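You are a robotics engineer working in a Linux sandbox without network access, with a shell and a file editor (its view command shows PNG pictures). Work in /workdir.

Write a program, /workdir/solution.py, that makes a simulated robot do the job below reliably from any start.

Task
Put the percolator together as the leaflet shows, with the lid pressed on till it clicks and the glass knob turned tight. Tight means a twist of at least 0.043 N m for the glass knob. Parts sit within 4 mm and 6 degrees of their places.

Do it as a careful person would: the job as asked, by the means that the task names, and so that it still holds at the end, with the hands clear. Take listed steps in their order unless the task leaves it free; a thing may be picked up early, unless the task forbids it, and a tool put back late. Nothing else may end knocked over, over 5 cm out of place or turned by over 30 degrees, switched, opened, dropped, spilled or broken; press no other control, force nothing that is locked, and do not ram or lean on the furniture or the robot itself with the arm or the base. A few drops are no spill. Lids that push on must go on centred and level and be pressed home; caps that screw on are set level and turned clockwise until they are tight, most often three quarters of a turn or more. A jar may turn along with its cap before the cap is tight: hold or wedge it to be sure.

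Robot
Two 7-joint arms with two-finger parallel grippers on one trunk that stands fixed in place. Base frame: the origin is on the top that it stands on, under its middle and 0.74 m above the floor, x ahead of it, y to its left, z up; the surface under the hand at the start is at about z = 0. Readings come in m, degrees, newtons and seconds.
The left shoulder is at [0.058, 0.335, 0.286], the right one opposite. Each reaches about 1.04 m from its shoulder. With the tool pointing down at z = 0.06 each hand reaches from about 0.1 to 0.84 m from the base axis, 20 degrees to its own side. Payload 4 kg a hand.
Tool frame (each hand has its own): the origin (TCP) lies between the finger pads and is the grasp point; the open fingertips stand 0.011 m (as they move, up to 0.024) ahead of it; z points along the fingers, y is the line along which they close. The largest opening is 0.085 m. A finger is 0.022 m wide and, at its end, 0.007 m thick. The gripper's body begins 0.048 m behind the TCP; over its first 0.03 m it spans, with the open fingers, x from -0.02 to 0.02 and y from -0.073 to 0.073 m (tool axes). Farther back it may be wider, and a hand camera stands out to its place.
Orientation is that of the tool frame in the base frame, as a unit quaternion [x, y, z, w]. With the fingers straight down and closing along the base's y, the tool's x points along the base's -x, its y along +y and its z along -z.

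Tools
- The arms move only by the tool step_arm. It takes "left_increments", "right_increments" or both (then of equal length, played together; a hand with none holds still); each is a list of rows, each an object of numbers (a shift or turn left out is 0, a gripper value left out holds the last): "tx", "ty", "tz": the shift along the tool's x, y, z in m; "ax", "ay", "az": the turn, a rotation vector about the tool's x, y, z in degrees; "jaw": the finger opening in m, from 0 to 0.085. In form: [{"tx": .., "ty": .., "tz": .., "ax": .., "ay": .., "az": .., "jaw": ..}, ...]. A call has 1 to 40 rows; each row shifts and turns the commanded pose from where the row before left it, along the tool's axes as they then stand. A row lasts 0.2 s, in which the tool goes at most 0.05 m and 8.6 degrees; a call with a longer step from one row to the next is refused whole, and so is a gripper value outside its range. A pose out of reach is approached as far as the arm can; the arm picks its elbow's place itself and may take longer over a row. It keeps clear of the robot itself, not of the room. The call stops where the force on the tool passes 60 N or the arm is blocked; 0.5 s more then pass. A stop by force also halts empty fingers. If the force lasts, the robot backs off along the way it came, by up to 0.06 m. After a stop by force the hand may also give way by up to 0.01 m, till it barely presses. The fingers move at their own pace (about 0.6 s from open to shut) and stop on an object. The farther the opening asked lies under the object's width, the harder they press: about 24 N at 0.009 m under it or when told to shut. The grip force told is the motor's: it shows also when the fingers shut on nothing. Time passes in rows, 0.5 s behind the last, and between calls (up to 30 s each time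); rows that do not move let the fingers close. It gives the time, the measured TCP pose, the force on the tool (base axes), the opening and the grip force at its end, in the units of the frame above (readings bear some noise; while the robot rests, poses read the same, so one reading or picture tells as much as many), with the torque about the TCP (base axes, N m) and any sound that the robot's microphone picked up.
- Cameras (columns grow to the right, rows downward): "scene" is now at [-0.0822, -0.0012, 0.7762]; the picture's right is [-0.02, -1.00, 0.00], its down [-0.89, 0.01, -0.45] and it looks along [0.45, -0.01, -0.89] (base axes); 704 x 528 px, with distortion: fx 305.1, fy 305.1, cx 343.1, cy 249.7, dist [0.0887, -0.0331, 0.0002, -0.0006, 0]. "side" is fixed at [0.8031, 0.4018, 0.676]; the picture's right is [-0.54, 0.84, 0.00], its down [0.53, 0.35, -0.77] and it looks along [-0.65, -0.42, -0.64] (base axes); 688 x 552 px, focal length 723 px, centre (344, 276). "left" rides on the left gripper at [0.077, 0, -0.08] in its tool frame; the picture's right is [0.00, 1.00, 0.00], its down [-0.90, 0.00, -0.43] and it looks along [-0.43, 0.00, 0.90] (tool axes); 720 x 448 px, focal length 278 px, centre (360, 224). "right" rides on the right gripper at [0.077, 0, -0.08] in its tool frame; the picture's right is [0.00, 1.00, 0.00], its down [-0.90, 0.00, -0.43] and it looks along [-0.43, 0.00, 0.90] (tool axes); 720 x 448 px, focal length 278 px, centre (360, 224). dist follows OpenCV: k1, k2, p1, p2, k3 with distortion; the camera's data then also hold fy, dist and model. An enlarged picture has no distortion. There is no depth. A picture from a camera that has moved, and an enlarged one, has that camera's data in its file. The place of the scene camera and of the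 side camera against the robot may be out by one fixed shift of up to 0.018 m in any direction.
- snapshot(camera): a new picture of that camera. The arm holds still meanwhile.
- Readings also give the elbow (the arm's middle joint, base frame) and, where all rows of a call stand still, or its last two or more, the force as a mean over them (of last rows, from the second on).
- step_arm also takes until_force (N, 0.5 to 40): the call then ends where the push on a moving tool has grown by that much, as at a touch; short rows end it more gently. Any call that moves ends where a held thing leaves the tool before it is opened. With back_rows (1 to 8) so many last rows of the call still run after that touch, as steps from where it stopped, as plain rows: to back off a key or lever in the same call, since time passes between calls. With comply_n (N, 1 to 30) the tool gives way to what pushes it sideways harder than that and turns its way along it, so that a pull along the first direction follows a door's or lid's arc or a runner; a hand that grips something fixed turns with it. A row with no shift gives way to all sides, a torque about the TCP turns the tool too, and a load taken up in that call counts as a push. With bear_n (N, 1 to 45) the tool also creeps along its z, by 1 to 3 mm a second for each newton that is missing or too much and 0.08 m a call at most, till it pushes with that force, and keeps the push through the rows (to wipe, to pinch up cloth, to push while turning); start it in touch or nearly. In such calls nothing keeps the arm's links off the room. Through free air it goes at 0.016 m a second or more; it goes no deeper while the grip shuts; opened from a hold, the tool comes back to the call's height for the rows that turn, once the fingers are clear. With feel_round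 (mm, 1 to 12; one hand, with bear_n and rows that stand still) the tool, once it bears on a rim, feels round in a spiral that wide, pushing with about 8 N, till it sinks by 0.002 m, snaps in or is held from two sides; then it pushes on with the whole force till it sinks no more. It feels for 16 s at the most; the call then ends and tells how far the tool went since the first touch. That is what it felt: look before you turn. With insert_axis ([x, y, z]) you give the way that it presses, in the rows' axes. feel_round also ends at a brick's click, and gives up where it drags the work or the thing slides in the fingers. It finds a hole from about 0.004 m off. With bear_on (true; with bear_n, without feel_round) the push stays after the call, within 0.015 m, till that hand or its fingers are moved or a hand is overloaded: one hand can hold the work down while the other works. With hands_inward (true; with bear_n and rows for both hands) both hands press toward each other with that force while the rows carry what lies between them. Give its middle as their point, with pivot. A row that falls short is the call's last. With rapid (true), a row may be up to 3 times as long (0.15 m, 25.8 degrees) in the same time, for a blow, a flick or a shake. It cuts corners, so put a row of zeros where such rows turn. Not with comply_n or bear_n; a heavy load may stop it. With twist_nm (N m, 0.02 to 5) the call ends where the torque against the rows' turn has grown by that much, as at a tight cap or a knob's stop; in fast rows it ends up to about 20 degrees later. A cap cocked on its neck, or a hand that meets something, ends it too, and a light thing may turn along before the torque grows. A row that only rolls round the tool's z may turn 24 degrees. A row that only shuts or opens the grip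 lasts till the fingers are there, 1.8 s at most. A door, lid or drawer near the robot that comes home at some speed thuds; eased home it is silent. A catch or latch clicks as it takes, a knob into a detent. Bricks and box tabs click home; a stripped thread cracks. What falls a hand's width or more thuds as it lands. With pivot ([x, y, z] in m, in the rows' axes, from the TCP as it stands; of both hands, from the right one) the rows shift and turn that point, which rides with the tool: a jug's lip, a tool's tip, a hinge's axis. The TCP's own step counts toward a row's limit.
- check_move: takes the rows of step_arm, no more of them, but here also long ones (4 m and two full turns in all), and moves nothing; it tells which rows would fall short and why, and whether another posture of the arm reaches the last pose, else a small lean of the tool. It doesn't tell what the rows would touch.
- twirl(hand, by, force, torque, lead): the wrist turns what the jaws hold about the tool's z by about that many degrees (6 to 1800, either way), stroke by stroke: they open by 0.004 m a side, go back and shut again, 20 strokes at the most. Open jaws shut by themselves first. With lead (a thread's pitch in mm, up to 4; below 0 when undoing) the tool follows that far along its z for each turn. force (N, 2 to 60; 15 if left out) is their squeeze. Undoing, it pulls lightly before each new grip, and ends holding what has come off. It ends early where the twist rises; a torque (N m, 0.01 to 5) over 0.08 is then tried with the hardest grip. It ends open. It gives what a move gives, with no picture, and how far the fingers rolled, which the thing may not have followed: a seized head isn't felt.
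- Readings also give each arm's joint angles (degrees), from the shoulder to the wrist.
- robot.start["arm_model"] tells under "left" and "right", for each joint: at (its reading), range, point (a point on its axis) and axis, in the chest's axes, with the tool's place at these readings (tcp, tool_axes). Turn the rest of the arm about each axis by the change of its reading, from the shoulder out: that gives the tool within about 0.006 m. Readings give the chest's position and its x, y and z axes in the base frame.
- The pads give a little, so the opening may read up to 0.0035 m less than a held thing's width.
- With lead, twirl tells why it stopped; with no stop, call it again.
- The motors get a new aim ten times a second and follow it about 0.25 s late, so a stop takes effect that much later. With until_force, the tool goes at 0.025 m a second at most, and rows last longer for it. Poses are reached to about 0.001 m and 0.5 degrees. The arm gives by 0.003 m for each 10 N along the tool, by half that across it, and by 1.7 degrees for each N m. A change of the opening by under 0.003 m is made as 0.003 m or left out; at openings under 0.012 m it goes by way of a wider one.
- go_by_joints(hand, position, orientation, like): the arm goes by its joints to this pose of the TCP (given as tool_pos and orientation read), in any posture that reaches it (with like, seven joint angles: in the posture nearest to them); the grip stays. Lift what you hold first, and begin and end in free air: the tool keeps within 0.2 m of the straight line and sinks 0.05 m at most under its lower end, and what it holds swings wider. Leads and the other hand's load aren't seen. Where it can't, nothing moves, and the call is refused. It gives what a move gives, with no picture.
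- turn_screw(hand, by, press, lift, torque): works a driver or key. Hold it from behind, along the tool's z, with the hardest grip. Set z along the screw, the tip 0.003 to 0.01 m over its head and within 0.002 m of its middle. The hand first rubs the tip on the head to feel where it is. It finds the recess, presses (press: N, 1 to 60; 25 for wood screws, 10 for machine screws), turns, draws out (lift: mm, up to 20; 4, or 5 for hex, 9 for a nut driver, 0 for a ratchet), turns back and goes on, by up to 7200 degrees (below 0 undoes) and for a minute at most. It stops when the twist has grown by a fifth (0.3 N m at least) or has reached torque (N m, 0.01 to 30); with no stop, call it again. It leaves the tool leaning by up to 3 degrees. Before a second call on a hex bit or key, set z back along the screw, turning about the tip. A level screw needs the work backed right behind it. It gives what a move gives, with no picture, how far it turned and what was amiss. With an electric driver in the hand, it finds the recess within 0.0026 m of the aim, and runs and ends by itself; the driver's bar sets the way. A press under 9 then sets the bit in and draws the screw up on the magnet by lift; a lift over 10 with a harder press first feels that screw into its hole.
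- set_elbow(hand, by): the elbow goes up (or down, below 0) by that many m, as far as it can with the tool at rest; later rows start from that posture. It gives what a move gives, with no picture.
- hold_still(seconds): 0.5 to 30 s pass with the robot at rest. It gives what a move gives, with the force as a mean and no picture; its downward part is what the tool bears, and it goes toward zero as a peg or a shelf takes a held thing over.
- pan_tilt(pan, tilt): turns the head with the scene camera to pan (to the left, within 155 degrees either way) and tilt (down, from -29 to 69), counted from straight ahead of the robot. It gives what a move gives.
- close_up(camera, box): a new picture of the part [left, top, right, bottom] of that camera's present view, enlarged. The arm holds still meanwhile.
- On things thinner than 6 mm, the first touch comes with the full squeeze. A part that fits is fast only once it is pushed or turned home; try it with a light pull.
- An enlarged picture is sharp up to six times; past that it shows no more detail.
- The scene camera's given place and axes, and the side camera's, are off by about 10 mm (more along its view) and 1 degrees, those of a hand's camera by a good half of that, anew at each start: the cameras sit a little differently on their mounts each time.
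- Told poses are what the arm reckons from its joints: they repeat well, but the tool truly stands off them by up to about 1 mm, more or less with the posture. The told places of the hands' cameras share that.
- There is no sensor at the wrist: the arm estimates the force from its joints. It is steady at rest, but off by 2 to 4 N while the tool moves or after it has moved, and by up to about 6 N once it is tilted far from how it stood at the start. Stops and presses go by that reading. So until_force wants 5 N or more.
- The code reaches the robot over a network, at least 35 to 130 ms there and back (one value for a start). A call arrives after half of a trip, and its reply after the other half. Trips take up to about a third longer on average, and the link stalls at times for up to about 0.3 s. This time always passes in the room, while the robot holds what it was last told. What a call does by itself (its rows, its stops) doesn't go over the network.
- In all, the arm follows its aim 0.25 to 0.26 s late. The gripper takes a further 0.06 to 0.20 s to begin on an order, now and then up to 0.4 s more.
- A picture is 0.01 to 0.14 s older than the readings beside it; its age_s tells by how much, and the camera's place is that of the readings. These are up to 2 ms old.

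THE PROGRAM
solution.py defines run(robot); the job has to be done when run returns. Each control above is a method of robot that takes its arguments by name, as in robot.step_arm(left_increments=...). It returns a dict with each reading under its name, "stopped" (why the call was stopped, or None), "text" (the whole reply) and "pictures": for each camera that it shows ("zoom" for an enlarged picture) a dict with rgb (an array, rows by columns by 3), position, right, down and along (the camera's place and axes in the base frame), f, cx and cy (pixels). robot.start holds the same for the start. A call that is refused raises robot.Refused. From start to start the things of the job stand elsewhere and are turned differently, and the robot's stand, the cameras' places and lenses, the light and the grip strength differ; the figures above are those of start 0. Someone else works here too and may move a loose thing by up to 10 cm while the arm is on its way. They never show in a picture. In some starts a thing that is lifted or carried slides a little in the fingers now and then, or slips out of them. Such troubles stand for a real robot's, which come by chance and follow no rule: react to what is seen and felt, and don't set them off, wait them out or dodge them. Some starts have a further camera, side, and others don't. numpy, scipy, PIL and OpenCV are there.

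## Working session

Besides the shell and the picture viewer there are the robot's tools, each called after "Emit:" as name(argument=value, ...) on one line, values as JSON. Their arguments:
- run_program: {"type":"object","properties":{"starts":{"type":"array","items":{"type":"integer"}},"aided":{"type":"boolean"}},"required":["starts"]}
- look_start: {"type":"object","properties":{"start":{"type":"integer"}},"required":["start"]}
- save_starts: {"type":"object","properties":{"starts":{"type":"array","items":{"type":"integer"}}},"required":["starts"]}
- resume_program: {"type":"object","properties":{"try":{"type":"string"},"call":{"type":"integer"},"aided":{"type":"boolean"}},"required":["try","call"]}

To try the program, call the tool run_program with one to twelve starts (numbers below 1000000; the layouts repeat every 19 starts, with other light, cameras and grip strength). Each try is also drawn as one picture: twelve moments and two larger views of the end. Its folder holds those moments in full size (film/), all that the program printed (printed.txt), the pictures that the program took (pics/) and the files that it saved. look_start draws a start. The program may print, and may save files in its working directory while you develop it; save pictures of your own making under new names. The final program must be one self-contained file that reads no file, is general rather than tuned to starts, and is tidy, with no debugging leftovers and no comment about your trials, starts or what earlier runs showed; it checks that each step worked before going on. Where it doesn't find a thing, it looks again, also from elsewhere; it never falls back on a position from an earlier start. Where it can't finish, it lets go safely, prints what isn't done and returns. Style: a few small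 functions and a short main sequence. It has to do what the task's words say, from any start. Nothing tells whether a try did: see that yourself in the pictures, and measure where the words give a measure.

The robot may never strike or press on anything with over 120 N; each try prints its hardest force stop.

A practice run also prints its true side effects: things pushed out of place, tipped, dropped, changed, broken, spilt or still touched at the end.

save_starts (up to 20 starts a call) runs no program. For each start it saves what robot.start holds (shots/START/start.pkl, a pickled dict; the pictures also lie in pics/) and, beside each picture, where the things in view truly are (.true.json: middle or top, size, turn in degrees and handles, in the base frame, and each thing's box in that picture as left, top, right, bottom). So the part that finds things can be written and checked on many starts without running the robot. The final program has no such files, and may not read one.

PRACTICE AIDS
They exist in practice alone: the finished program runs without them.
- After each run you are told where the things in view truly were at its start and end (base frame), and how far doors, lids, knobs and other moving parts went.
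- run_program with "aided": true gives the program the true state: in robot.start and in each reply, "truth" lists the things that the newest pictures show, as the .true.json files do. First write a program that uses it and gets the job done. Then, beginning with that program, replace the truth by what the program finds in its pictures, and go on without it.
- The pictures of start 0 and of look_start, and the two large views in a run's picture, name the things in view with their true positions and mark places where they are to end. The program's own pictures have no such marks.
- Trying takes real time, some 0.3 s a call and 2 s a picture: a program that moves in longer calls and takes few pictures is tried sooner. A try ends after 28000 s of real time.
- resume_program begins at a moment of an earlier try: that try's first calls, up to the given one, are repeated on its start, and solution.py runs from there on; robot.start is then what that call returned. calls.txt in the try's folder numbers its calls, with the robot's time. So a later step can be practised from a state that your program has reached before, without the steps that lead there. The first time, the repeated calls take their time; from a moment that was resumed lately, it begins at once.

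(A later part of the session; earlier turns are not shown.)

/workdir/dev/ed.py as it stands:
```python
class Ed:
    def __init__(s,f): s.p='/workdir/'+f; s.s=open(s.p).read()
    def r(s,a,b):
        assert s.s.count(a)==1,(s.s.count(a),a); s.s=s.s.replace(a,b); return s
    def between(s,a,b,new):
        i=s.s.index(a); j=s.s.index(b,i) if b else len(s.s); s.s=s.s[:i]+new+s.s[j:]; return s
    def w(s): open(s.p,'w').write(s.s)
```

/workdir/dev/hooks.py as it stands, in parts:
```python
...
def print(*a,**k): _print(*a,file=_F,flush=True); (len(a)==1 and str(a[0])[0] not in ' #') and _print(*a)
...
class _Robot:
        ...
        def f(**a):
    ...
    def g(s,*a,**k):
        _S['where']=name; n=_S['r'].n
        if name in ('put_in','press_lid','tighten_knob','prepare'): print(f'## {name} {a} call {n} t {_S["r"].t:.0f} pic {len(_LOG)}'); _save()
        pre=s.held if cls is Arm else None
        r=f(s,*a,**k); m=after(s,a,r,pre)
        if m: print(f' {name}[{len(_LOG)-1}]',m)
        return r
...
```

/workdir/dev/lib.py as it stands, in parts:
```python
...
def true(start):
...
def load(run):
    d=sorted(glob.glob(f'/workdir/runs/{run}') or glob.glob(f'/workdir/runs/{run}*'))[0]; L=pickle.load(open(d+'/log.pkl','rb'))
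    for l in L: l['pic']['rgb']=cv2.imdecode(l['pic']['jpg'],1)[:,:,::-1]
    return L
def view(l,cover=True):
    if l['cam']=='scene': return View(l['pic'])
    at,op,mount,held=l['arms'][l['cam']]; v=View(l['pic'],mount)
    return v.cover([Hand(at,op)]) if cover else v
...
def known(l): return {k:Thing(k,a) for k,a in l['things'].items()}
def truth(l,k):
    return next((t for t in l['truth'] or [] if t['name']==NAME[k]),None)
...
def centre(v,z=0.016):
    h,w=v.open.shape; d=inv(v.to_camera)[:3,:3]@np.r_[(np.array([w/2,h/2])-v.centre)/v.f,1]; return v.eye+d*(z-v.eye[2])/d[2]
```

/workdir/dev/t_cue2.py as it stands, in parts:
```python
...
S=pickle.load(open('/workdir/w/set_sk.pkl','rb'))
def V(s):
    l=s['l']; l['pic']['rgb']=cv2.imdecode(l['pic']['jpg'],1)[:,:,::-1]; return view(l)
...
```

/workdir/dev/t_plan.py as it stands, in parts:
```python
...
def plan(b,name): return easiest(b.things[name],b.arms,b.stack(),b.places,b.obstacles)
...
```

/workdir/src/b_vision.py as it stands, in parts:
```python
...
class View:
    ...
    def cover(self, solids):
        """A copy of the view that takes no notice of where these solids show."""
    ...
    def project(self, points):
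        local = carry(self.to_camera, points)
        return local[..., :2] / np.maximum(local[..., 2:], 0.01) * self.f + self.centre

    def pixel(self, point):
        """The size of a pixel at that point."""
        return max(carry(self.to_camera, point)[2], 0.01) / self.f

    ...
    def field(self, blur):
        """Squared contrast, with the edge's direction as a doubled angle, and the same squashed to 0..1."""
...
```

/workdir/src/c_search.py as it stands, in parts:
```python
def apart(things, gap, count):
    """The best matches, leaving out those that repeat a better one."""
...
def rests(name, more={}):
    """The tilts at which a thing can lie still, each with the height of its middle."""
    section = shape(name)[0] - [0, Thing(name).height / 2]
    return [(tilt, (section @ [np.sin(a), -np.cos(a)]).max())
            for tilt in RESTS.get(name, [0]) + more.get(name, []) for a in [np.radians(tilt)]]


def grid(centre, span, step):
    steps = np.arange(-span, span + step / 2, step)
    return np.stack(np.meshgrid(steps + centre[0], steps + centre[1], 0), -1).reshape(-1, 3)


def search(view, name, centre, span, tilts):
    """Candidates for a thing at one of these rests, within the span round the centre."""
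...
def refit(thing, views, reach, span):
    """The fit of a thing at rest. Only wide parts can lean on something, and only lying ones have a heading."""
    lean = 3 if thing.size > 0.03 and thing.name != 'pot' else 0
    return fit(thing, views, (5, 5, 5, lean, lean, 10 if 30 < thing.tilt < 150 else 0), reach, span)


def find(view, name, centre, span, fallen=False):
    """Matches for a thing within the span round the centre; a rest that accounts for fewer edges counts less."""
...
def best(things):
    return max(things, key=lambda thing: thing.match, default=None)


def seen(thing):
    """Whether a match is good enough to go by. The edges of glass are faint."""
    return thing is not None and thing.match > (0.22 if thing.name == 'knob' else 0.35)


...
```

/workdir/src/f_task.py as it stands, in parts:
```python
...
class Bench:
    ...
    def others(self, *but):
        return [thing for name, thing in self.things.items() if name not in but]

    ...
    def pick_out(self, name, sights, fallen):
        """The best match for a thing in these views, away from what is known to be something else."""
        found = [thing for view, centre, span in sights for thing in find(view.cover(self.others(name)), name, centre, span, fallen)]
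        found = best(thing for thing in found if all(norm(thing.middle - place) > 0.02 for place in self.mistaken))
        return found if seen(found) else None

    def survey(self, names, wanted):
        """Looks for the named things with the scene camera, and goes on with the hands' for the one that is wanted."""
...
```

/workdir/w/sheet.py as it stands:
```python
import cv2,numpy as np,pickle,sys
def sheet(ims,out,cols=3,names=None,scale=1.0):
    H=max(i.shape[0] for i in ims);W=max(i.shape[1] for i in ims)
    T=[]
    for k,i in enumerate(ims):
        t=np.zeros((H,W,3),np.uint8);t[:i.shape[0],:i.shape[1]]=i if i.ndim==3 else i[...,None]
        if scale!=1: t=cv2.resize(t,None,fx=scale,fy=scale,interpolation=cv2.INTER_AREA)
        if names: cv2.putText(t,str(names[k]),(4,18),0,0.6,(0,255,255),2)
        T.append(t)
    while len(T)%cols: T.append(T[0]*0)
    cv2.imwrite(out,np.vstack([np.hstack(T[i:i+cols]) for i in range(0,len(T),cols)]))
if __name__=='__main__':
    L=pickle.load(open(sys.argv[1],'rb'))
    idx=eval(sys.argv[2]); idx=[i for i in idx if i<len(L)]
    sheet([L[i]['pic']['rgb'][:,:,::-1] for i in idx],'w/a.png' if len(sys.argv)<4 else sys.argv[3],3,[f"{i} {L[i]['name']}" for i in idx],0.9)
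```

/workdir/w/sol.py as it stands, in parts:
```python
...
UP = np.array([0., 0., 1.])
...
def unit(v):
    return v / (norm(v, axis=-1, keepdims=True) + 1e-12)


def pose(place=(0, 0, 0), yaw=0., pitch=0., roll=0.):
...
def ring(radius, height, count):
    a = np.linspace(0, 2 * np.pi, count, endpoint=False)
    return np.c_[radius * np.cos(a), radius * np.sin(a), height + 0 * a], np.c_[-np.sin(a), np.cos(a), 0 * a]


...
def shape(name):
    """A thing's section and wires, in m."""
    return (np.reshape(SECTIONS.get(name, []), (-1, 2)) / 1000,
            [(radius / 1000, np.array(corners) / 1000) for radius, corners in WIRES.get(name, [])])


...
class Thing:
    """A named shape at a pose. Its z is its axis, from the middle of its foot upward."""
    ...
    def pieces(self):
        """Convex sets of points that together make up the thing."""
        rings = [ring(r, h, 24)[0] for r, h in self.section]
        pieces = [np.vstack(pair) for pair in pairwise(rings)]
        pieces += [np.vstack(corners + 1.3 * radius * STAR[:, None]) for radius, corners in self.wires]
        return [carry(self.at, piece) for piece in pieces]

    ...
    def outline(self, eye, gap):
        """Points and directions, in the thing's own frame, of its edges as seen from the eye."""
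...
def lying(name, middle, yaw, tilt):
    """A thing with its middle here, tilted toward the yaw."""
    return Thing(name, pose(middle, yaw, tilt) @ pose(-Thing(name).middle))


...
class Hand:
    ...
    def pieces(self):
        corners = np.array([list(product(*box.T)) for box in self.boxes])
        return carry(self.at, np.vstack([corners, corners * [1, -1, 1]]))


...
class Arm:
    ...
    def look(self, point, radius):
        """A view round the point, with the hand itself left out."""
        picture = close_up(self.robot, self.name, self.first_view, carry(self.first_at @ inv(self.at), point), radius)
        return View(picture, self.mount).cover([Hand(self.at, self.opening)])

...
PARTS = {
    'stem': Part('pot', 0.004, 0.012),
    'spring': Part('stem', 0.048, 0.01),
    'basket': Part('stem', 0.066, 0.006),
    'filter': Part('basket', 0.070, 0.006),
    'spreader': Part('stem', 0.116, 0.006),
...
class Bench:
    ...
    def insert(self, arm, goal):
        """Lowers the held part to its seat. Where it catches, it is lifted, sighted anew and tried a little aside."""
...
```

```bash
cd /workdir && cp -r src w/src_022b && python3 - <<'E'
import sys; sys.path.insert(0,'/workdir/dev')
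from ed import Ed
e=Ed('src/c_search.py')
e.between("def spots(","def bare_places",'''def from_above(view, centre, span, step):
    """The picture as a map of the plane in which small parts lie, with the map's places and where they are in view."""
    places = grid(centre, span, step) + UP * 0.016
    places = places.reshape(round(len(places) ** .5), -1, 3)
    pixels = view.project(places).astype(np.float32)
    top = cv2.remap(view.image, pixels, None, cv2.INTER_LINEAR, borderMode=cv2.BORDER_REPLICATE)
    return top, places, cv2.remap(view.open, pixels, None, cv2.INTER_NEAREST).astype(np.float32)


def greenness(image):
    return np.log(image + 0.05) @ np.float32([-0.7, 1, -0.3]) / 0.014


def spots(view, name, centre, span):
    """Places that are greener (the knob) or more glittering (the spring) than all round them, with a weight up to 1."""
    top, places, shown = from_above(view, centre, span + 0.03, 0.001)
    size = Thing(name).size * 1000
    cue = greenness(top) if name == 'knob' else np.sqrt(abs(cv2.cornerMinEigenVal(top.mean(2), 5))) / 0.06
    share = cv2.GaussianBlur(shown, (0, 0), 0.3 * size)
    cue = np.where(share > 0.5, cv2.GaussianBlur(cue * shown, (0, 0), 0.3 * size) / (share + 1e-6), -np.inf)
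    around = np.sort([np.roll(cue, step[:2].astype(int), (0, 1)) for step in ring(1.4 * size, 0, 16)[0]], 0)[-2]
    cue = np.where((share > 0.7) & (around > -np.inf), cue - np.maximum(around, -100), 0)
    if name == 'knob':
        cue *= cv2.GaussianBlur(top[..., 1], (0, 0), 0.3 * size) > 0.75 * np.percentile(top[..., 1], 85)
    peaks = (cue == cv2.dilate(cue, np.ones((25, 25)))) & (cue > 0.3)
    return [(min(cue[peaks][k], 1), places[peaks][k]) for k in np.argsort(-cue[peaks])[:3]]


def silhouettes(view, name, spot):
    """For each rest of the knob or the spring, the poses in which it best covers the green or the glitter at the spot."""
    step = Thing(name).size / 20
    top, _, shown = from_above(view, spot, 40 * step, step)
    closed, opened = (cv2.morphologyEx(top.mean(2), way, np.ones((5, 5))) for way in (cv2.MORPH_CLOSE, cv2.MORPH_OPEN))
    cue = greenness(top) if name == 'knob' else np.sqrt(closed - opened)
    cue = cv2.GaussianBlur(np.where(shown, cue, np.median(cue)), (0, 0), 0.8)

    def covering(thing):
        mask = np.zeros((57, 57), np.float32)
        for piece in thing.pieces():
            shadow = view.eye + (piece - view.eye) * (spot[2] - view.eye[2]) / (piece[:, 2:] - view.eye[2])
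            cv2.fillConvexPoly(mask, cv2.convexHull(np.int32(((shadow - spot)[:, :2] / step + 28) * 16)), 1, shift=4)
        _, match, _, (x, y) = cv2.minMaxLoc(cv2.matchTemplate(cue, mask, cv2.TM_CCOEFF_NORMED))
        return Thing(name, pose(((x - 12) * step, (y - 12) * step, 0)) @ thing.at, match)

    for tilt, height in rests(name):
        yaws = range(0, 360 if name == 'knob' else 180, 10) if 1 < tilt < 179 else [0]
        yield from apart([covering(lying(name, (*spot[:2], 0.004 + height), yaw, tilt)) for yaw in yaws], 30 * step, 3)


''')
e.between("def find(view","def best(",'''def find(view, name, centre, span, fallen=False):
    """Matches for a thing within the span round the centre; a rest that accounts for fewer edges counts less."""
    if name in ('knob', 'spring'):
        found = [(weight, thing) for weight, spot in spots(view, name, centre, span) for thing in silhouettes(view, name, spot)]
    else:
        found = search(view, name, centre, span, rests(name)[:None if fallen else 1])
        lengths = np.array([len(thing.outline(view.eye, thing.size / 22)[0]) for thing in found])
        found = zip((lengths / lengths.max(initial=1)) ** .5, found)
    fits = [(weight, refit(thing, [view], thing.size / 30, thing.size / 8)) for weight, thing in found]
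    return [Thing(name, thing.at, weight * thing.match) for weight, thing in fits]


''')
e.w()
E
cd dev; export OMP_NUM_THREADS=1 OPENBLAS_NUM_THREADS=1; time python3 t_small.py knob close,wide,scene; time python3 t_small.py spring close,wide,scene
```

```text
close 0 32 bad 0 good med 0.72 min 0.37 best min 0.37 wrong max 0.54 margin min 0.14 e 0.6 1.0 d 2.9±1.3 t 0.5
close 1 8 bad 0 good med 0.56 min 0.43 best min 0.43 wrong max 0.47 margin min 0.06 e 1.0 1.7 d 1.0±2.2 t 0.5
wide 0 42 bad 1 good med 0.59 min 0.41 best min 0.41 wrong max 0.76 margin min -0.09 e 0.6 3.5 d 4.5±1.9 t 0.5
wide 1 8 bad 5 good med 0.40 min 0.31 best min 0.36 wrong max 0.62 margin min -0.22 e 1.4 2.4 d 2.8±4.0 t 0.5
scene 0 21 bad 7 good med 0.58 min 0.51 best min 0.52 wrong max 0.71 margin min -0.04 e 13.2 20.6 d 6.0±4.5 t 0.5
scene 1 2 bad 2 good med 0.19 min 0.00 best min 0.39 wrong max 0.41 margin min -0.41 e 24.7 24.7 d 18.6±0.0 t 0.5
close 0 44 bad 0 good med 0.63 min 0.32 best min 0.32 wrong max 0.40 margin min 0.13 e 0.8 2.0 d -1.8±1.7 t 2.1
      017_start4 42 0 0.32 0.18 90
      022_start12 38 0 0.34 0.2 90
close 1 13 bad 0 good med 0.45 min 0.34 best min 0.34 wrong max 0.32 margin min 0.17 e 1.4 2.8 d -0.1±2.4 t 1.8
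      022_start11 51 90 0.34 0.13 0
wide 0 59 bad 0 good med 0.48 min 0.28 best min 0.28 wrong max 0.48 margin min 0.01 e 1.7 3.6 d 4.5±4.1 t 0.4
wide 1 21 bad 12 good med 0.27 min 0.00 best min 0.00 wrong max 0.41 margin min -0.37 e 2.6 3.9 d -3.7±4.9 t 0.3
scene 0 20 bad 1 good med 0.49 min 0.32 best min 0.34 wrong max 0.44 margin min -0.01 e 8.8 16.4 d 5.3±4.4 t 0.4
scene 1 5 bad 4 good med 0.30 min 0.05 best min 0.17 wrong max 0.39 margin min -0.12 e 12.4 23.2 d 2.4±3.5 t 0.3
real	0m29.800s
user	0m57.208s
sys	0m1.225s

real	1m18.425s
user	2m12.671s
sys	0m20.150s
```

```bash
cd /workdir && cat dev/t_scene.py dev/t_seen.py; python3 - <<'E'
import sys; sys.path.insert(0,'/workdir/dev')
from ed import Ed
e=Ed('src/b_vision.py')
e.r("for gap in (0.0006, 0.0012)])","for gap in np.array([1, 2]) * (0.0004 + 1.2 * size)])")
e.r("    if thing.name == 'spring' and views[-1].pixel(thing.middle) < 0.00025 and not solids:","    if thing.name == 'spring' and not solids:")
e.r("    ray, steps = unit(thing.middle - views[-1].eye), np.arange(-span, span, 0.00025)\n","    step = max(views[-1].pixel(thing.middle), 0.00025)\n    ray, steps = unit(thing.middle - views[-1].eye), np.arange(-span, span, step)\n")
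e.r("np.arange(-0.008, 0.0085, 0.001)","np.arange(-0.008, 0.0085, 4 * step)")
e.r("Seen from close by, the spring is full","The spring is full")
e.w()
E
cd dev; export OMP_NUM_THREADS=1 OPENBLAS_NUM_THREADS=1;  time python3 t_small.py spring wide,scene
```

```text
from lib import *
from multiprocessing import Pool
def one(d):
    s=int(d.split('start')[1]); L=pickle.load(open(d+'/log.pkl','rb')); T=true(s); out=f'{s%19:2d} '
    V=[View(l['pic']) for l in L[1:]]; C=[(x,y) for x in (.28,.68) for y in (.36,0,-.36)]
    t0=time.time(); lf=find_leaflet(View(L[0]['pic']),V); known=[lf]
    out+=f"leaf {lf.match:.2f} {norm(lf.foot[:2]-T['leaflet']['c'][:2])*1e3:.0f} {wrap(heading(lf.at[:,0])-T['leaflet']['yaw']-90):.0f}"
    bad=[]
    for name in 'pot basket lid filter spreader stem knob spring'.split():
        F=[(t,v) for v,c in zip(V,C) for t in find(v.cover(known),name,c,0.2)]
        ok=[norm(t.middle[:2]-T[name]['c'][:2])<0.05 for t,v in F]
        g=lambda o:max([x[0].match for x,b in zip(F,ok) if b==o]+[0])
        b=best(x[0] for x in F); known.append(b)
        out+=f'|{name[:3]} {g(True)*100:.0f}/{g(False)*100:.0f}'+(f' t{b.tilt:.0f}' if name in ('knob','spring') else '')
        if name=='pot':
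            f=find_fittings(V,b); known.append(f); out+=f" y{wrap(heading(f.at[:,0])-T['pot']['yaw']):.0f} {f.match:.2f}"
        if name in ('knob','spring'):
            t,v=max([x for x,b in zip(F,ok) if not b] or F,key=lambda x:x[0].match)
            bad.append(cv2.getRectSubPix((255*np.clip(v.image,0,1)**2).astype(np.uint8)[:,:,::-1].copy(),(72,72),tuple(v.project(t.middle))))
    return out+f' {time.time()-t0:.0f}s',np.vstack(bad)
if __name__=='__main__':
    B=[]
    with Pool(2) as p:
        for o,b in p.imap(one,SURVEY): print(o,flush=True); B.append(b)
    cv2.imwrite('../w/a.png',np.hstack(B))
from lib import *
from multiprocessing import Pool
def one(d):
    L=load(d.split('/')[-1]); out=[]
    for i,l in enumerate(L):
        if l['cam']=='scene' or l['name']!='inspect' or L[i-1]['name']=='inspect' or not l['truth']: continue
        v=view(l); c=l['arms'][l['cam']][0][:3,3]*[1,1,0]
        for name in sys.argv[1].split(','):
            if name in l['done']: continue
            t=truth(l,name); K=[x for k,x in known(l).items() if k!=name]
            wanted=len(l['done'])==list(PARTS).index(name)
            if not wanted:
                K+=[Thing(k,pose(x['centre'],0,x['tilt'])@pose(-Thing(k).middle)) for k in PARTS for x in [truth(l,k)] if x and k not in known(l) and k not in l['done']]
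            F=find(v.cover(K),name,c,0.12)
            ok=[bool(t) and norm(f.middle-t['centre'])<.015 for f in F]
            g=lambda o:best(f for f,b in zip(F,ok) if b==o)
            s=f"{d.split('/')[-1]}:{i} {name}"
            if g(True):
                s+=f" TRUE {g(True).match:.2f} t{g(True).tilt:.0f}/{t['tilt']}"
                if wanted and L[i+1]['name']=='inspect':
                    G=find(view(L[i+1]).cover(K),name,g(True).middle,0.015); f=best(G)
                    s+=f" close {f.match:.2f} t{f.tilt:.0f} next {max([x.match for x in G if abs(x.tilt-f.tilt)>20]+[0]):.2f} err {((f.middle-t['centre'])*1e3).round(1)}" if f else ' close NONE'
            elif wanted: s+=' MISSED'
            if g(False): s+=f" false {g(False).match:.2f}"
            if F or wanted: out.append(s)
    return out
if __name__=='__main__':
    with Pool(2) as p:
        for o in p.imap(one,sorted(sum((glob.glob(f'/workdir/runs/{r}*') for r in sys.argv[2:]),[]))): print(*o,sep='\n',flush=True)
wide 0 59 bad 12 good med 0.37 min 0.13 best min 0.13 wrong max 0.43 margin min -0.08 e 1.5 3.5 d 0.5±3.3 t 0.6
wide 1 21 bad 8 good med 0.19 min 0.00 best min 0.00 wrong max 0.29 margin min -0.17 e 2.6 4.1 d -6.3±4.8 t 0.5
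scene 0 20 bad 13 good med 0.35 min 0.19 best min 0.23 wrong max 0.46 margin min -0.09 e 8.8 16.1 d 4.4±4.0 t 0.7
scene 1 5 bad 1 good med 0.15 min -0.01 best min 0.07 wrong max 0.24 margin min -0.08 e 12.4 23.5 d 2.7±3.0 t 0.6
real	0m33.543s
user	1m4.530s
sys	0m1.071s
```

```bash
cd /workdir && python3 - <<'E'
import sys; sys.path.insert(0,'/workdir/dev')
from ed import Ed
e=Ed('src/b_vision.py')
e.r("for gap in np.array([1, 2]) * (0.0004 + 1.2 * size)])","for gap in (0.0006, 0.0012)])")
e.r("    if thing.name == 'spring' and not solids:","    if thing.name == 'spring' and views[-1].pixel(thing.middle) < 0.00025 and not solids:")
e.r("    step = max(views[-1].pixel(thing.middle), 0.00025)\n    ray, steps = unit(thing.middle - views[-1].eye), np.arange(-span, span, step)\n","    ray, steps = unit(thing.middle - views[-1].eye), np.arange(-span, span, 0.00025)\n")
e.r("np.arange(-0.008, 0.0085, 4 * step)","np.arange(-0.008, 0.0085, 0.001)")
e.r("The spring is full","Seen from close by, the spring is full")
e.w()
E
cd dev; export OMP_NUM_THREADS=1 OPENBLAS_NUM_THREADS=1; cat > t_spot.py <<'E'
from t_cue2 import *
from multiprocessing import Pool
def one(k):
    s=S[k]; name=s['name']; K=[t for n,t in known(s['l']).items() if n!=name]
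    if s['kind']=='scene':
        T=true(int(s['run'].split('start')[1])); K+=[Thing(n,pose(t['c'],0,t['tilt'])@pose(-Thing(n).middle)) for n,t in T.items() if n in PARTS and n!=name and n not in s['l']['things'] and n not in s['l']['done']]
    v=V(s).cover(K); out=[]
    for w,p in spots(v,name,centre(v),0.2 if s['kind']=='scene' else 0.12):
        C=list(silhouettes(v,name,p)); F=[refit(c,[v],c.size/30,c.size/8) for c in C]
        ok=norm(np.cross(p-s['c'],unit(s['c']-v.eye)))<(0.03 if s['kind']=='scene' else 0.012)
        out.append((s['kind']=='scene',ok,30<s['tilt']<150,w,max(c.match for c in C),max(f.match for f in F),k))
    return out
if __name__=='__main__':
  name=sys.argv[1]
  with Pool(2) as p: R=np.array(sum(p.map(one,[k for k,s in enumerate(S) if s['name']==name and s['kind']!='close'],1),[]),float)
  np.save(f'/workdir/w/spot_{name}.npy',R)
  for sc in (0,1):
    for lab,m in (('up',(R[:,1]==1)&(R[:,2]==0)),('ly',(R[:,1]==1)&(R[:,2]==1)),('false',R[:,1]==0)):
        x=R[m&(R[:,0]==sc)]
        if len(x): print(sc,lab,len(x),*[f'{n} {np.percentile(y,[0,10,50,90,100]).round(2)}' for n,y in (('w',x[:,3]),('ncc',x[:,4]),('edge',x[:,5]),('w*e',x[:,3]*x[:,5]),('w*n',x[:,3]*x[:,4]))])
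E
python3 t_spot.py spring; python3 t_spot.py knob
```

```text
0 up 53 w [0.73 0.95 1.   1.   1.  ] ncc [0.55 0.66 0.76 0.84 0.9 ] edge [0.38 0.4  0.48 0.59 0.73] w*e [0.28 0.38 0.48 0.59 0.73] w*n [0.46 0.6  0.76 0.84 0.9 ]
0 ly 10 w [0.81 0.98 1.   1.   1.  ] ncc [0.85 0.85 0.89 0.91 0.91] edge [0.3  0.31 0.34 0.41 0.41] w*e [0.3  0.31 0.33 0.37 0.41] w*n [0.69 0.83 0.89 0.91 0.91]
0 false 131 w [0.31 0.44 0.8  1.   1.  ] ncc [0.17 0.23 0.42 0.57 0.7 ] edge [0.07 0.16 0.34 0.5  0.66] w*e [0.03 0.1  0.24 0.42 0.5 ] w*n [0.05 0.14 0.32 0.52 0.67]
1 up 22 w [0.54 0.75 1.   1.   1.  ] ncc [0.47 0.55 0.85 0.9  0.9 ] edge [0.24 0.35 0.49 0.55 0.58] w*e [0.15 0.34 0.48 0.55 0.58] w*n [0.26 0.53 0.82 0.9  0.9 ]
1 ly 3 w [1. 1. 1. 1. 1.] ncc [0.88 0.88 0.88 0.9  0.9 ] edge [0.32 0.33 0.37 0.38 0.39] w*e [0.32 0.33 0.37 0.38 0.39] w*n [0.88 0.88 0.88 0.9  0.9 ]
1 false 50 w [0.3  0.36 0.64 1.   1.  ] ncc [0.27 0.31 0.42 0.57 0.62] edge [0.03 0.1  0.23 0.35 0.42] w*e [0.01 0.04 0.15 0.31 0.38] w*n [0.09 0.12 0.25 0.53 0.6 ]
0 up 32 w [0.77 1.   1.   1.   1.  ] ncc [0.71 0.75 0.92 0.94 0.95] edge [0.49 0.54 0.61 0.71 0.76] w*e [0.41 0.52 0.61 0.71 0.76] w*n [0.66 0.73 0.92 0.94 0.95]
0 ly 8 w [1. 1. 1. 1. 1.] ncc [0.86 0.9  0.93 0.94 0.95] edge [0.36 0.38 0.45 0.56 0.62] w*e [0.36 0.38 0.45 0.56 0.62] w*n [0.86 0.9  0.93 0.94 0.95]
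0 false 61 w [0.3  0.31 0.43 1.   1.  ] ncc [0.06 0.33 0.49 0.6  0.94] edge [0.11 0.15 0.25 0.38 0.59] w*e [0.03 0.06 0.12 0.24 0.55] w*n [0.06 0.12 0.21 0.39 0.89]
1 up 21 w [0.72 1.   1.   1.   1.  ] ncc [0.77 0.81 0.92 0.95 0.95] edge [0.52 0.57 0.6  0.65 0.74] w*e [0.38 0.57 0.6  0.65 0.74] w*n [0.65 0.77 0.92 0.95 0.95]
1 ly 2 w [1. 1. 1. 1. 1.] ncc [0.87 0.87 0.9  0.93 0.94] edge [0.4  0.4  0.4  0.4  0.41] w*e [0.4  0.4  0.4  0.4  0.41] w*n [0.87 0.87 0.9  0.93 0.94]
1 false 44 w [0.32 0.43 0.62 0.85 1.  ] ncc [0.29 0.32 0.48 0.6  0.63] edge [0.08 0.19 0.28 0.39 0.47] w*e [0.03 0.1  0.17 0.26 0.4 ] w*n [0.13 0.19 0.28 0.37 0.5 ]
```

```bash
cd /workdir/dev && python3 - <<'E'
import numpy as np
for name in ('spring','knob'):
    R=np.load(f'/workdir/w/spot_{name}.npy'); ok=R[:,1]==1; w,n,e=R[:,3:6].T
    for lab,sc in dict(we=w*e,wn=w*n,avg=w*(n+e)/2,geo=w*np.sqrt(n*e),ne=w*n*(e+.2),n2=w*n*np.sqrt(e),ne3=w*n*(e+.3)).items():
        bad=sum(1 for k in set(R[:,6]) for m in [R[:,6]==k] if (m&ok).any() and sc[m&ok].max()<sc[m&~ok].max(initial=0))
        print(name,lab,'rank bad',bad,'true',np.percentile(sc[ok],[0,3,10,50]).round(2),'lying',sc[ok&(R[:,2]==1)].min().round(2),'false',np.percentile(sc[~ok],[50,80,90,97,100]).round(2))
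E
```

```text
spring we rank bad 7 true [0.15 0.29 0.32 0.47] lying 0.3 false [0.22 0.38 0.41 0.46 0.5 ]
spring wn rank bad 1 true [0.26 0.49 0.61 0.8 ] lying 0.69 false [0.3  0.42 0.53 0.59 0.67]
spring avg rank bad 2 true [0.22 0.39 0.5  0.63] lying 0.51 false [0.26 0.38 0.44 0.49 0.56]
spring geo rank bad 2 true [0.21 0.37 0.49 0.6 ] lying 0.48 false [0.26 0.37 0.44 0.49 0.55]
spring ne rank bad 1 true [0.13 0.29 0.39 0.52] lying 0.42 false [0.15 0.24 0.29 0.35 0.44]
spring n2 rank bad 1 true [0.15 0.31 0.4  0.54] lying 0.44 false [0.16 0.25 0.3  0.37 0.44]
spring ne3 rank bad 1 true [0.16 0.34 0.45 0.6 ] lying 0.49 false [0.19 0.28 0.34 0.41 0.5 ]
knob we rank bad 0 true [0.36 0.38 0.41 0.6 ] lying 0.36 false [0.15 0.21 0.25 0.31 0.55]
knob wn rank bad 0 true [0.65 0.66 0.74 0.92] lying 0.86 false [0.24 0.34 0.39 0.59 0.89]
knob avg rank bad 0 true [0.51 0.53 0.64 0.74] lying 0.64 false [0.2  0.27 0.32 0.4  0.72]
knob geo rank bad 0 true [0.5  0.52 0.6  0.73] lying 0.58 false [0.18 0.26 0.31 0.39 0.7 ]
knob ne rank bad 0 true [0.47 0.48 0.53 0.7 ] lying 0.52 false [0.12 0.17 0.2  0.29 0.66]
knob n2 rank bad 0 true [0.47 0.48 0.55 0.69] lying 0.55 false [0.13 0.19 0.22 0.3  0.66]
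knob ne3 rank bad 0 true [0.53 0.55 0.61 0.79] lying 0.61 false [0.14 0.21 0.24 0.33 0.75]
```

```bash
cd /workdir && python3 - <<'E'
import sys; sys.path.insert(0,'/workdir/dev')
from ed import Ed
e=Ed('src/c_search.py')
e.between("def find(view","def best(",'''def find(view, name, centre, span, fallen=False):
    """Matches for a thing within the span round the centre. The knob and the spring are judged by their silhouettes too."""
    def fitted(thing):
        return refit(thing, [view], thing.size / 30, thing.size / 8)

    if name in ('knob', 'spring'):
        return [Thing(name, thing.at, weight * rough.match * max(thing.match, 0) ** .5)
                for weight, spot in spots(view, name, centre, span)
                for rough in silhouettes(view, name, spot) for thing in [fitted(rough)]]
    found = [fitted(thing) for thing in search(view, name, centre, span, rests(name)[:None if fallen else 1])]
    lengths = [len(thing.outline(view.eye, thing.size / 22)[0]) for thing in found]
    # A rest that accounts for fewer edges counts less.
    return [Thing(name, thing.at, thing.match * (length / max(lengths)) ** .5) for thing, length in zip(found, lengths)]


''')
e.between("def seen(","def find_fittings",'''def seen(thing):
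    """Whether a match is good enough to go by."""
    return thing is not None and thing.match > (0.28 if thing.name == 'spring' else 0.35)


''')
e.w()
E
cd dev; export OMP_NUM_THREADS=1 OPENBLAS_NUM_THREADS=1; python3 - <<'E'
from lib import *
for run,i,name in (('022_start0',58,'filter'),('022_start1',47,'basket')):
    L=load(run)
    for j in (i-1,i,i+1): print(run,j,L[j]['name'],L[j]['call'],(truth(L[j],name) or {}).get('centre'))
    t=known(L[i])[name]; print(refit(t,[view(L[i-1]),view(L[i])],.0015,.004).match,refit(t,[view(L[i])],.0015,.004).match)
E
python3 t_small.py knob close; python3 t_small.py spring close;  time python3 t_scene.py
```

```text
022_start0 57 inspect 146 [0.213, 0.329, 0.016]
022_start0 58 choose 150 [0.221, 0.282, 0.016]
022_start0 59 inspect 160 [0.221, 0.279, 0.016]
0.47524240987941213 0.4115229845046997
022_start1 46 inspect 113 [0.24, 0.208, 0.033]
022_start1 47 choose 117 [0.281, 0.265, 0.033]
022_start1 48 inspect 127 [0.292, 0.28, 0.033]
0.4266131361148187 0.0058170282281935215
close 0 32 bad 0 good med 0.77 min 0.23 best min 0.23 wrong max 0.68 margin min 0.05 e 0.6 1.0 d 2.9±1.3 t 0.6
      022_start1 88 0 0.23 0.18 180
close 1 8 bad 0 good med 0.70 min 0.61 best min 0.61 wrong max 0.63 margin min 0.04 e 1.0 1.7 d 1.0±2.2 t 0.5
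      022_start10 97 92 0.62 0.57 0
close 0 44 bad 0 good med 0.66 min 0.32 best min 0.32 wrong max 0.55 margin min 0.07 e 0.8 2.0 d -1.8±1.7 t 1.8
      017_start4 42 0 0.32 0.26 90
close 1 13 bad 0 good med 0.59 min 0.42 best min 0.42 wrong max 0.46 margin min 0.12 e 1.4 2.8 d -0.1±2.4 t 1.5multiprocessing.pool.RemoteTraceback: 
"""
Traceback (most recent call last):
  File "/workdir/dev/t_scene.py", line 16, in one
    f=find_fittings(V,b); known.append(f); out+=f" y{wrap(heading(f.at[:,0])-T['pot']['yaw']):.0f} {f.match:.2f}"
TypeError: find_fittings() missing 1 required positional argument: 'solids'
"""

The above exception was the direct cause of the following exception:

Traceback (most recent call last):
  File "/workdir/dev/t_scene.py", line 24, in <module>
    for o,b in p.imap(one,SURVEY): print(o,flush=True); B.append(b)
               ~~~~~~^^^^^^^^^^^^
TypeError: find_fittings() missing 1 required positional argument: 'solids'

real	0m4.101s
user	0m7.158s
sys	0m0.445s
```

```bash
cd /workdir/dev && export OMP_NUM_THREADS=1 OPENBLAS_NUM_THREADS=1; sed -i 's/find_fittings(V,b)/find_fittings(V,b,[])/' t_scene.py; cat > t_closer.py <<'E'
from lib import *
from multiprocessing import Pool
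def one(d):
    L=load(d.split('/')[-1]); out=[]
    for i,l in enumerate(L):
        if l['name']!='choose' or L[i-1]['name']!='inspect' or l['cam']=='scene': continue
        name=list(PARTS)[len(l['done'])]; K=known(l); t=K.pop(name); tr=truth(l,name)
        a,b=view(L[i-1]).cover(K.values()),view(l).cover(K.values())
        f=refit(t,[a,b],.0015,.004); g=refit(f,[b],.0006,0.001)
        out.append((name,round(t.tilt/30),f.match,g.match,norm(f.middle-tr['centre'])*1e3 if tr else 99,d.split('/')[-1],i))
    return out
if __name__=='__main__':
    with Pool(2) as p: R=sum(p.map(one,sorted(sum((glob.glob(f'/workdir/runs/{r}*') for r in sys.argv[1:]),[])),1),[])
    for name in PARTS:
        for ly in (0,1):
            x=np.array([r[2:5] for r in R if r[0]==name and (r[1]>0)==ly and r[4]<8])
            if len(x): print(name,ly,len(x),'both',np.percentile(x[:,0],[0,50]).round(2),'closer',np.percentile(x[:,1],[0,50]).round(2),'err',np.percentile(x[:,2],[50,100]).round(1))
    for r in R:
        if r[4]>=8: print(r)
E
time python3 t_closer.py 019 022; time python3 t_scene.py
```

```text
stem 0 20 both [0.72 0.77] closer [0.73 0.78] err [1.6 4.2]
spring 0 15 both [0.5  0.59] closer [0.64 0.72] err [1.9 4.1]
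spring 1 5 both [0.4  0.42] closer [0.5  0.58] err [3.  3.8]
basket 0 14 both [0.63 0.77] closer [0.66 0.79] err [1.6 2.2]
filter 0 14 both [0.72 0.83] closer [0.73 0.81] err [1.3 2.2]
spreader 0 13 both [0.6  0.73] closer [0.59 0.76] err [1.5 2.2]
lid 0 15 both [0.77 0.9 ] closer [0.81 0.93] err [1.2 2.1]
knob 0 10 both [0.63 0.71] closer [0.62 0.71] err [0.7 2.3]
knob 1 4 both [0.56 0.59] closer [0.48 0.6 ] err [1.3 1.9]
('filter', 0, np.float64(0.4216483340966045), np.float64(0.002041257917881012), np.float64(63.38752449849733), '019_start1', 56)
('filter', 0, np.float64(0.47524240987941213), np.float64(0.11828494817018509), np.float64(49.471703620659), '022_start0', 58)
('basket', 0, np.float64(0.4266131361148187), np.float64(0.013037792406976223), np.float64(70.25918359252941), '022_start1', 47)
('spring', 0, np.float64(0.605660177803506), np.float64(0.7698730463028233), 99, '022_start10', 49)
('knob', 0, np.float64(0.4219649555389603), np.float64(0.055314116179943085), np.float64(48.023361446130025), '022_start10', 313)
 0 leaf 0.98 26 -1|pot 79/34 y-1 0.79|bas 77/44|lid 64/37|fil 90/40|spr 77/43|ste 80/27|kno 73/13 t0|spr 63/26 t0 19s
 1 leaf 0.96 10 1|pot 81/41 y-0 0.75|bas 79/49|lid 72/39|fil 92/29|spr 81/53|ste 79/26|kno 71/11 t0|spr 62/8 t0 19s
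 2 leaf 0.92 26 -0|pot 79/35 y0 0.68|bas 76/51|lid 80/33|fil 87/36|spr 85/47|ste 77/22|kno 71/16 t0|spr 47/15 t0 23s
 3 leaf 0.84 17 -0|pot 84/36 y0 0.69|bas 75/43|lid 85/40|fil 90/37|spr 83/51|ste 75/44|kno 76/14 t0|spr 52/13 t0 19s
 4 leaf 0.94 5 -0|pot 77/31 y-1 0.80|bas 81/50|lid 84/48|fil 86/34|spr 78/58|ste 79/27|kno 74/32 t0|spr 60/15 t0 22s
 5 leaf 0.94 25 -1|pot 79/34 y-1 0.75|bas 76/46|lid 89/39|fil 90/36|spr 81/52|ste 78/27|kno 58/58 t0|spr 60/16 t0 23s
 6 leaf 0.93 13 -1|pot 81/43 y-0 0.74|bas 85/49|lid 78/39|fil 88/51|spr 77/64|ste 70/22|kno 48/32 t122|spr 53/13 t0 23s
 7 leaf 0.83 5 0|pot 76/45 y0 0.65|bas 75/47|lid 91/43|fil 90/35|spr 82/42|ste 81/23|kno 77/35 t0|spr 54/31 t90 24s
 8 leaf 0.99 22 -1|pot 76/34 y0 0.81|bas 71/42|lid 84/33|fil 89/46|spr 81/53|ste 74/35|kno 71/19 t0|spr 47/6 t0 21s
 9 leaf 0.92 17 1|pot 73/48 y-0 0.69|bas 81/48|lid 92/44|fil 88/31|spr 85/55|ste 79/39|kno 73/17 t0|spr 54/16 t0 18s
10 leaf 0.96 13 0|pot 81/39 y0 0.67|bas 74/48|lid 71/28|fil 87/35|spr 86/29|ste 78/23|kno 79/16 t180|spr 42/12 t0 20s
11 leaf 0.93 15 -1|pot 78/30 y-1 0.51|bas 71/43|lid 69/46|fil 92/33|spr 80/40|ste 77/25|kno 70/12 t0|spr 65/9 t0 19s
12 leaf 0.88 10 1|pot 73/43 y2 0.72|bas 81/51|lid 68/46|fil 91/37|spr 82/50|ste 81/23|kno 67/9 t0|spr 59/27 t0 16s
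13 leaf 0.75 59 -0|pot 67/37 y2 0.32|bas 62/37|lid 67/36|fil 80/45|spr 52/53|ste 71/24|kno 69/48 t0|spr 60/49 t0 23s
14 leaf 0.80 17 1|pot 80/36 y0 0.72|bas 80/45|lid 85/43|fil 88/36|spr 81/50|ste 77/22|kno 70/56 t0|spr 49/12 t0 26s
15 leaf 0.80 20 -1|pot 72/32 y0 0.80|bas 77/46|lid 67/37|fil 87/41|spr 78/50|ste 75/27|kno 57/20 t0|spr 55/11 t0 23s
16 leaf 0.83 9 -0|pot 86/40 y1 0.65|bas 79/40|lid 84/45|fil 91/33|spr 71/44|ste 82/20|kno 73/12 t0|spr 66/24 t0 25s
17 leaf 0.86 19 -1|pot 70/39 y0 0.90|bas 79/46|lid 79/45|fil 89/33|spr 85/58|ste 80/43|kno 74/39 t0|spr 64/25 t0 25s
18 leaf 0.94 16 -1|pot 77/42 y-2 0.63|bas 76/45|lid 78/41|fil 91/34|spr 84/54|ste 75/22|kno 75/18 t0|spr 50/8 t0 25s
real	0m19.280s
user	0m34.864s
sys	0m2.287s

real	3m36.765s
user	6m42.200s
sys	0m2.972s
```

```bash
cd /workdir && python3 -c "
import cv2; im=cv2.imread('w/a.png'); cv2.imwrite('w/a.png',cv2.resize(im,None,fx=1.4,fy=1.4))"
```

```text
(no output)
```

View /workdir/w/a.png

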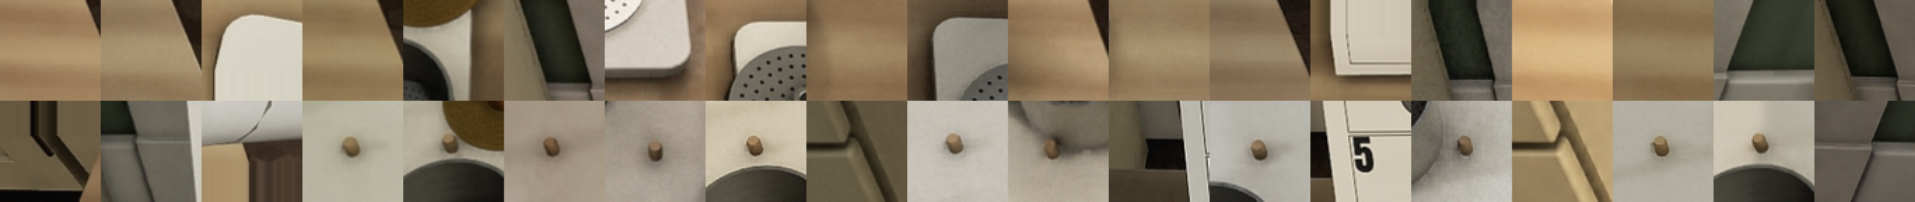

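```bash
cd /workdir && python3 - <<'E'
import sys; sys.path.insert(0,'/workdir/dev')
from ed import Ed
e=Ed('src/c_search.py')
e.between("def bare_places","def refit",'''def outside(spread, place):
    """How far a place lies outside the spread of points that are known to be over the table."""
    return max(0, -cv2.pointPolygonTest(spread, place[:2], True))


def bare_places(views, spread):
    """Places on the table, each with a cost that grows with the edges round it, the more so outside the spread."""
    def cost(place):
        view = min(views, key=lambda view: norm(view.project(place) - np.array(view.open.shape[::-1]) / 2))
        pixels = np.float32(view.project(grid(place, 0.04, 0.002))[None])
        contrast = np.percentile(norm(cv2.remap(view.field(2)[0], pixels, None, cv2.INTER_LINEAR), axis=2), 98) ** .5
        return 400 * contrast + (200 + 8000 * contrast) * outside(spread, place)

    places = [(cost(place), place) for place in grid((0.65, 0), 0.45, 0.05)]
    return [(price + 30 * norm(place - [0.35, 0, 0]), place) for price, place in places if price < 45]


''').w()
e=Ed('src/f_task.py')
e.r("""        self.spread = [arm.shoulder for arm in self.arms]  # points that are known to lie over the table
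""","")
e.r("""        self.spread += [thing.points() for thing in self.others()]
        self.places = bare_places(views, np.vstack(self.spread))
""","""        self.places = bare_places(views, self.spread())
""")
e.r("""    def obstacles(self""",'''    def spread(self):
        """The outline of all that is known to stand on the table."""
        points = np.vstack([arm.shoulder for arm in self.arms] + [thing.points() for thing in self.others()])
        return cv2.convexHull(np.float32(points[:, :2]).copy())

    def obstacles(self''')
e.between("    def pick_out(","    def survey(",'''    def pick_out(self, name, sights, fallen):
        """The best match for a thing in these views, away from what is known to be something else."""
        found = best(Thing(name, thing.at, thing.match - 2 * max(0, outside(self.spread(), thing.middle) - 0.18))
                     for view, centre, span in sights for thing in find(view.cover(self.others()), name, centre, span, fallen)
                     if all(norm(thing.middle - place) > 0.02 for place in self.mistaken))
        return found if seen(found) else None

''')
e.r("""        part = refit(plan.part, [view, arm.look(plan.part.middle, 1.3 * plan.part.size + 0.005).cover(self.others(name))], 0.0015, 0.004)
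        if not seen(part):
""","""        closer = arm.look(plan.part.middle, 1.3 * plan.part.size + 0.005).cover(self.others(name))
        part = refit(plan.part, [view, closer], 0.0015, 0.004)
        if not seen(refit(part, [closer], 0.0006, 0.001)):
""")
e.w()
Ed('dev/t_plan.py').r("np.vstack([a.shoulder for a in b.arms]+[t.points() for t in b.others()]))","b.spread())").w()
e=Ed('dev/t_scene.py')
e.r("        ok=[norm","        sp=cv2.convexHull(np.float32(np.vstack([(.058,.335,0),(.058,-.335,0)]+[k.points() for k in known])[:,:2]).copy()); F=[(Thing(name,t.at,t.match-2*max(0,outside(sp,t.middle)-.18)),v) for t,v in F]\n        ok=[norm")
e.r("b=best(x[0] for x in F); known.append(b)","b=best(x[0] for x in F); known.append(b); out+=f' o{outside(sp,b.middle)*100:.0f}'*int(outside(sp,b.middle)>.12)")
e.w()
E
cd dev; export OMP_NUM_THREADS=1 OPENBLAS_NUM_THREADS=1; time python3 t_scene.py
```

```text
 0 leaf 0.98 26 -1|pot 79/34 y-1 0.79|bas 77/44|lid 64/37|fil 90/40|spr 77/43|ste 80/27|kno 73/9 t0|spr 63/8 t0 19s
 1 leaf 0.96 10 1|pot 81/38 y-0 0.75|bas 79/49|lid 72/39|fil 92/29|spr 81/53|ste 79/26|kno 71/11 t0|spr 62/5 t0 19s
 2 leaf 0.92 26 -0|pot 79/35 y0 0.68|bas 76/51|lid 80/33|fil 87/36|spr 85/47|ste 77/22|kno 71/16 t0|spr 47/15 t0 24s
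 3 leaf 0.84 17 -0|pot 84/35 y0 0.69|bas 75/43|lid 85/40|fil 90/37|spr 83/51|ste 75/44|kno 76/14 t0|spr 52/13 t0 20s
 4 leaf 0.94 5 -0|pot 77/31 y-1 0.80|bas 81/50|lid 84/48|fil 86/34|spr 78/58|ste 79/27|kno 74/32 t0|spr 60/15 t0 22s
 5 leaf 0.94 25 -1|pot 79/33 y-1 0.75|bas 76/46|lid 89/39|fil 90/36|spr 81/52|ste 78/27|kno 58/44 t0|spr 60/16 t0 23s
 6 leaf 0.93 13 -1|pot 81/43 y-0 0.74|bas 85/49 o26|lid 63/39|fil 88/51|spr 77/64|ste 70/22|kno 48/32 t122|spr 53/13 t0 23s
 7 leaf 0.83 5 0|pot 76/45 y0 0.65|bas 75/47|lid 91/43|fil 90/35|spr 82/42|ste 81/23|kno 77/35 t0|spr 54/31 t90 23s
 8 leaf 0.99 22 -1|pot 76/34 y0 0.81|bas 71/42 o13|lid 84/33|fil 89/46|spr 81/53|ste 74/35|kno 71/19 t0|spr 47/4 t0 22s
 9 leaf 0.92 17 1|pot 73/48 y-0 0.69|bas 81/48|lid 92/44|fil 88/31|spr 85/55|ste 79/39|kno 73/17 t0|spr 54/16 t0 19s
10 leaf 0.96 13 0|pot 81/39 y0 0.67|bas 74/48|lid 71/26|fil 87/35|spr 86/29|ste 78/23|kno 79/14 t180|spr 42/12 t0 24s
11 leaf 0.93 15 -1|pot 78/28 y-1 0.51|bas 71/43 o19|lid 67/46|fil 92/33|spr 80/40|ste 77/25|kno 70/12 t0|spr 65/9 t0 21s
12 leaf 0.88 10 1|pot 73/43 y2 0.72|bas 81/51|lid 68/46|fil 91/37|spr 82/50|ste 81/23|kno 67/9 t0|spr 59/27 t0 21s
13 leaf 0.75 59 -0|pot 67/37 y2 0.32|bas 62/37 o13|lid 67/36|fil 80/45|spr 52/53|ste 71/24|kno 69/48 t0|spr 60/49 t0 27s
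14 leaf 0.80 17 1|pot 80/36 y0 0.72|bas 80/45|lid 85/43|fil 88/36|spr 81/50|ste 77/22|kno 70/29 t0|spr 49/12 t0 25s
15 leaf 0.80 20 -1|pot 72/32 y0 0.80|bas 77/46 o13|lid 67/37|fil 87/41|spr 78/50|ste 75/27|kno 57/20 t0|spr 55/5 t0 22s
16 leaf 0.83 9 -0|pot 86/40 y1 0.65|bas 79/40|lid 84/45|fil 91/33|spr 71/44|ste 82/20|kno 73/12 t0|spr 66/24 t0 23s
17 leaf 0.86 19 -1|pot 70/38 y0 0.90|bas 79/46|lid 79/45|fil 89/33|spr 85/58|ste 80/43|kno 74/16 t0|spr 64/25 t0 23s
18 leaf 0.94 16 -1|pot 77/42 y-2 0.63|bas 76/45|lid 78/41|fil 91/34|spr 84/54|ste 75/22|kno 75/13 t0|spr 50/8 t0 24s
real	3m42.578s
user	6m45.708s
sys	0m3.299s
```

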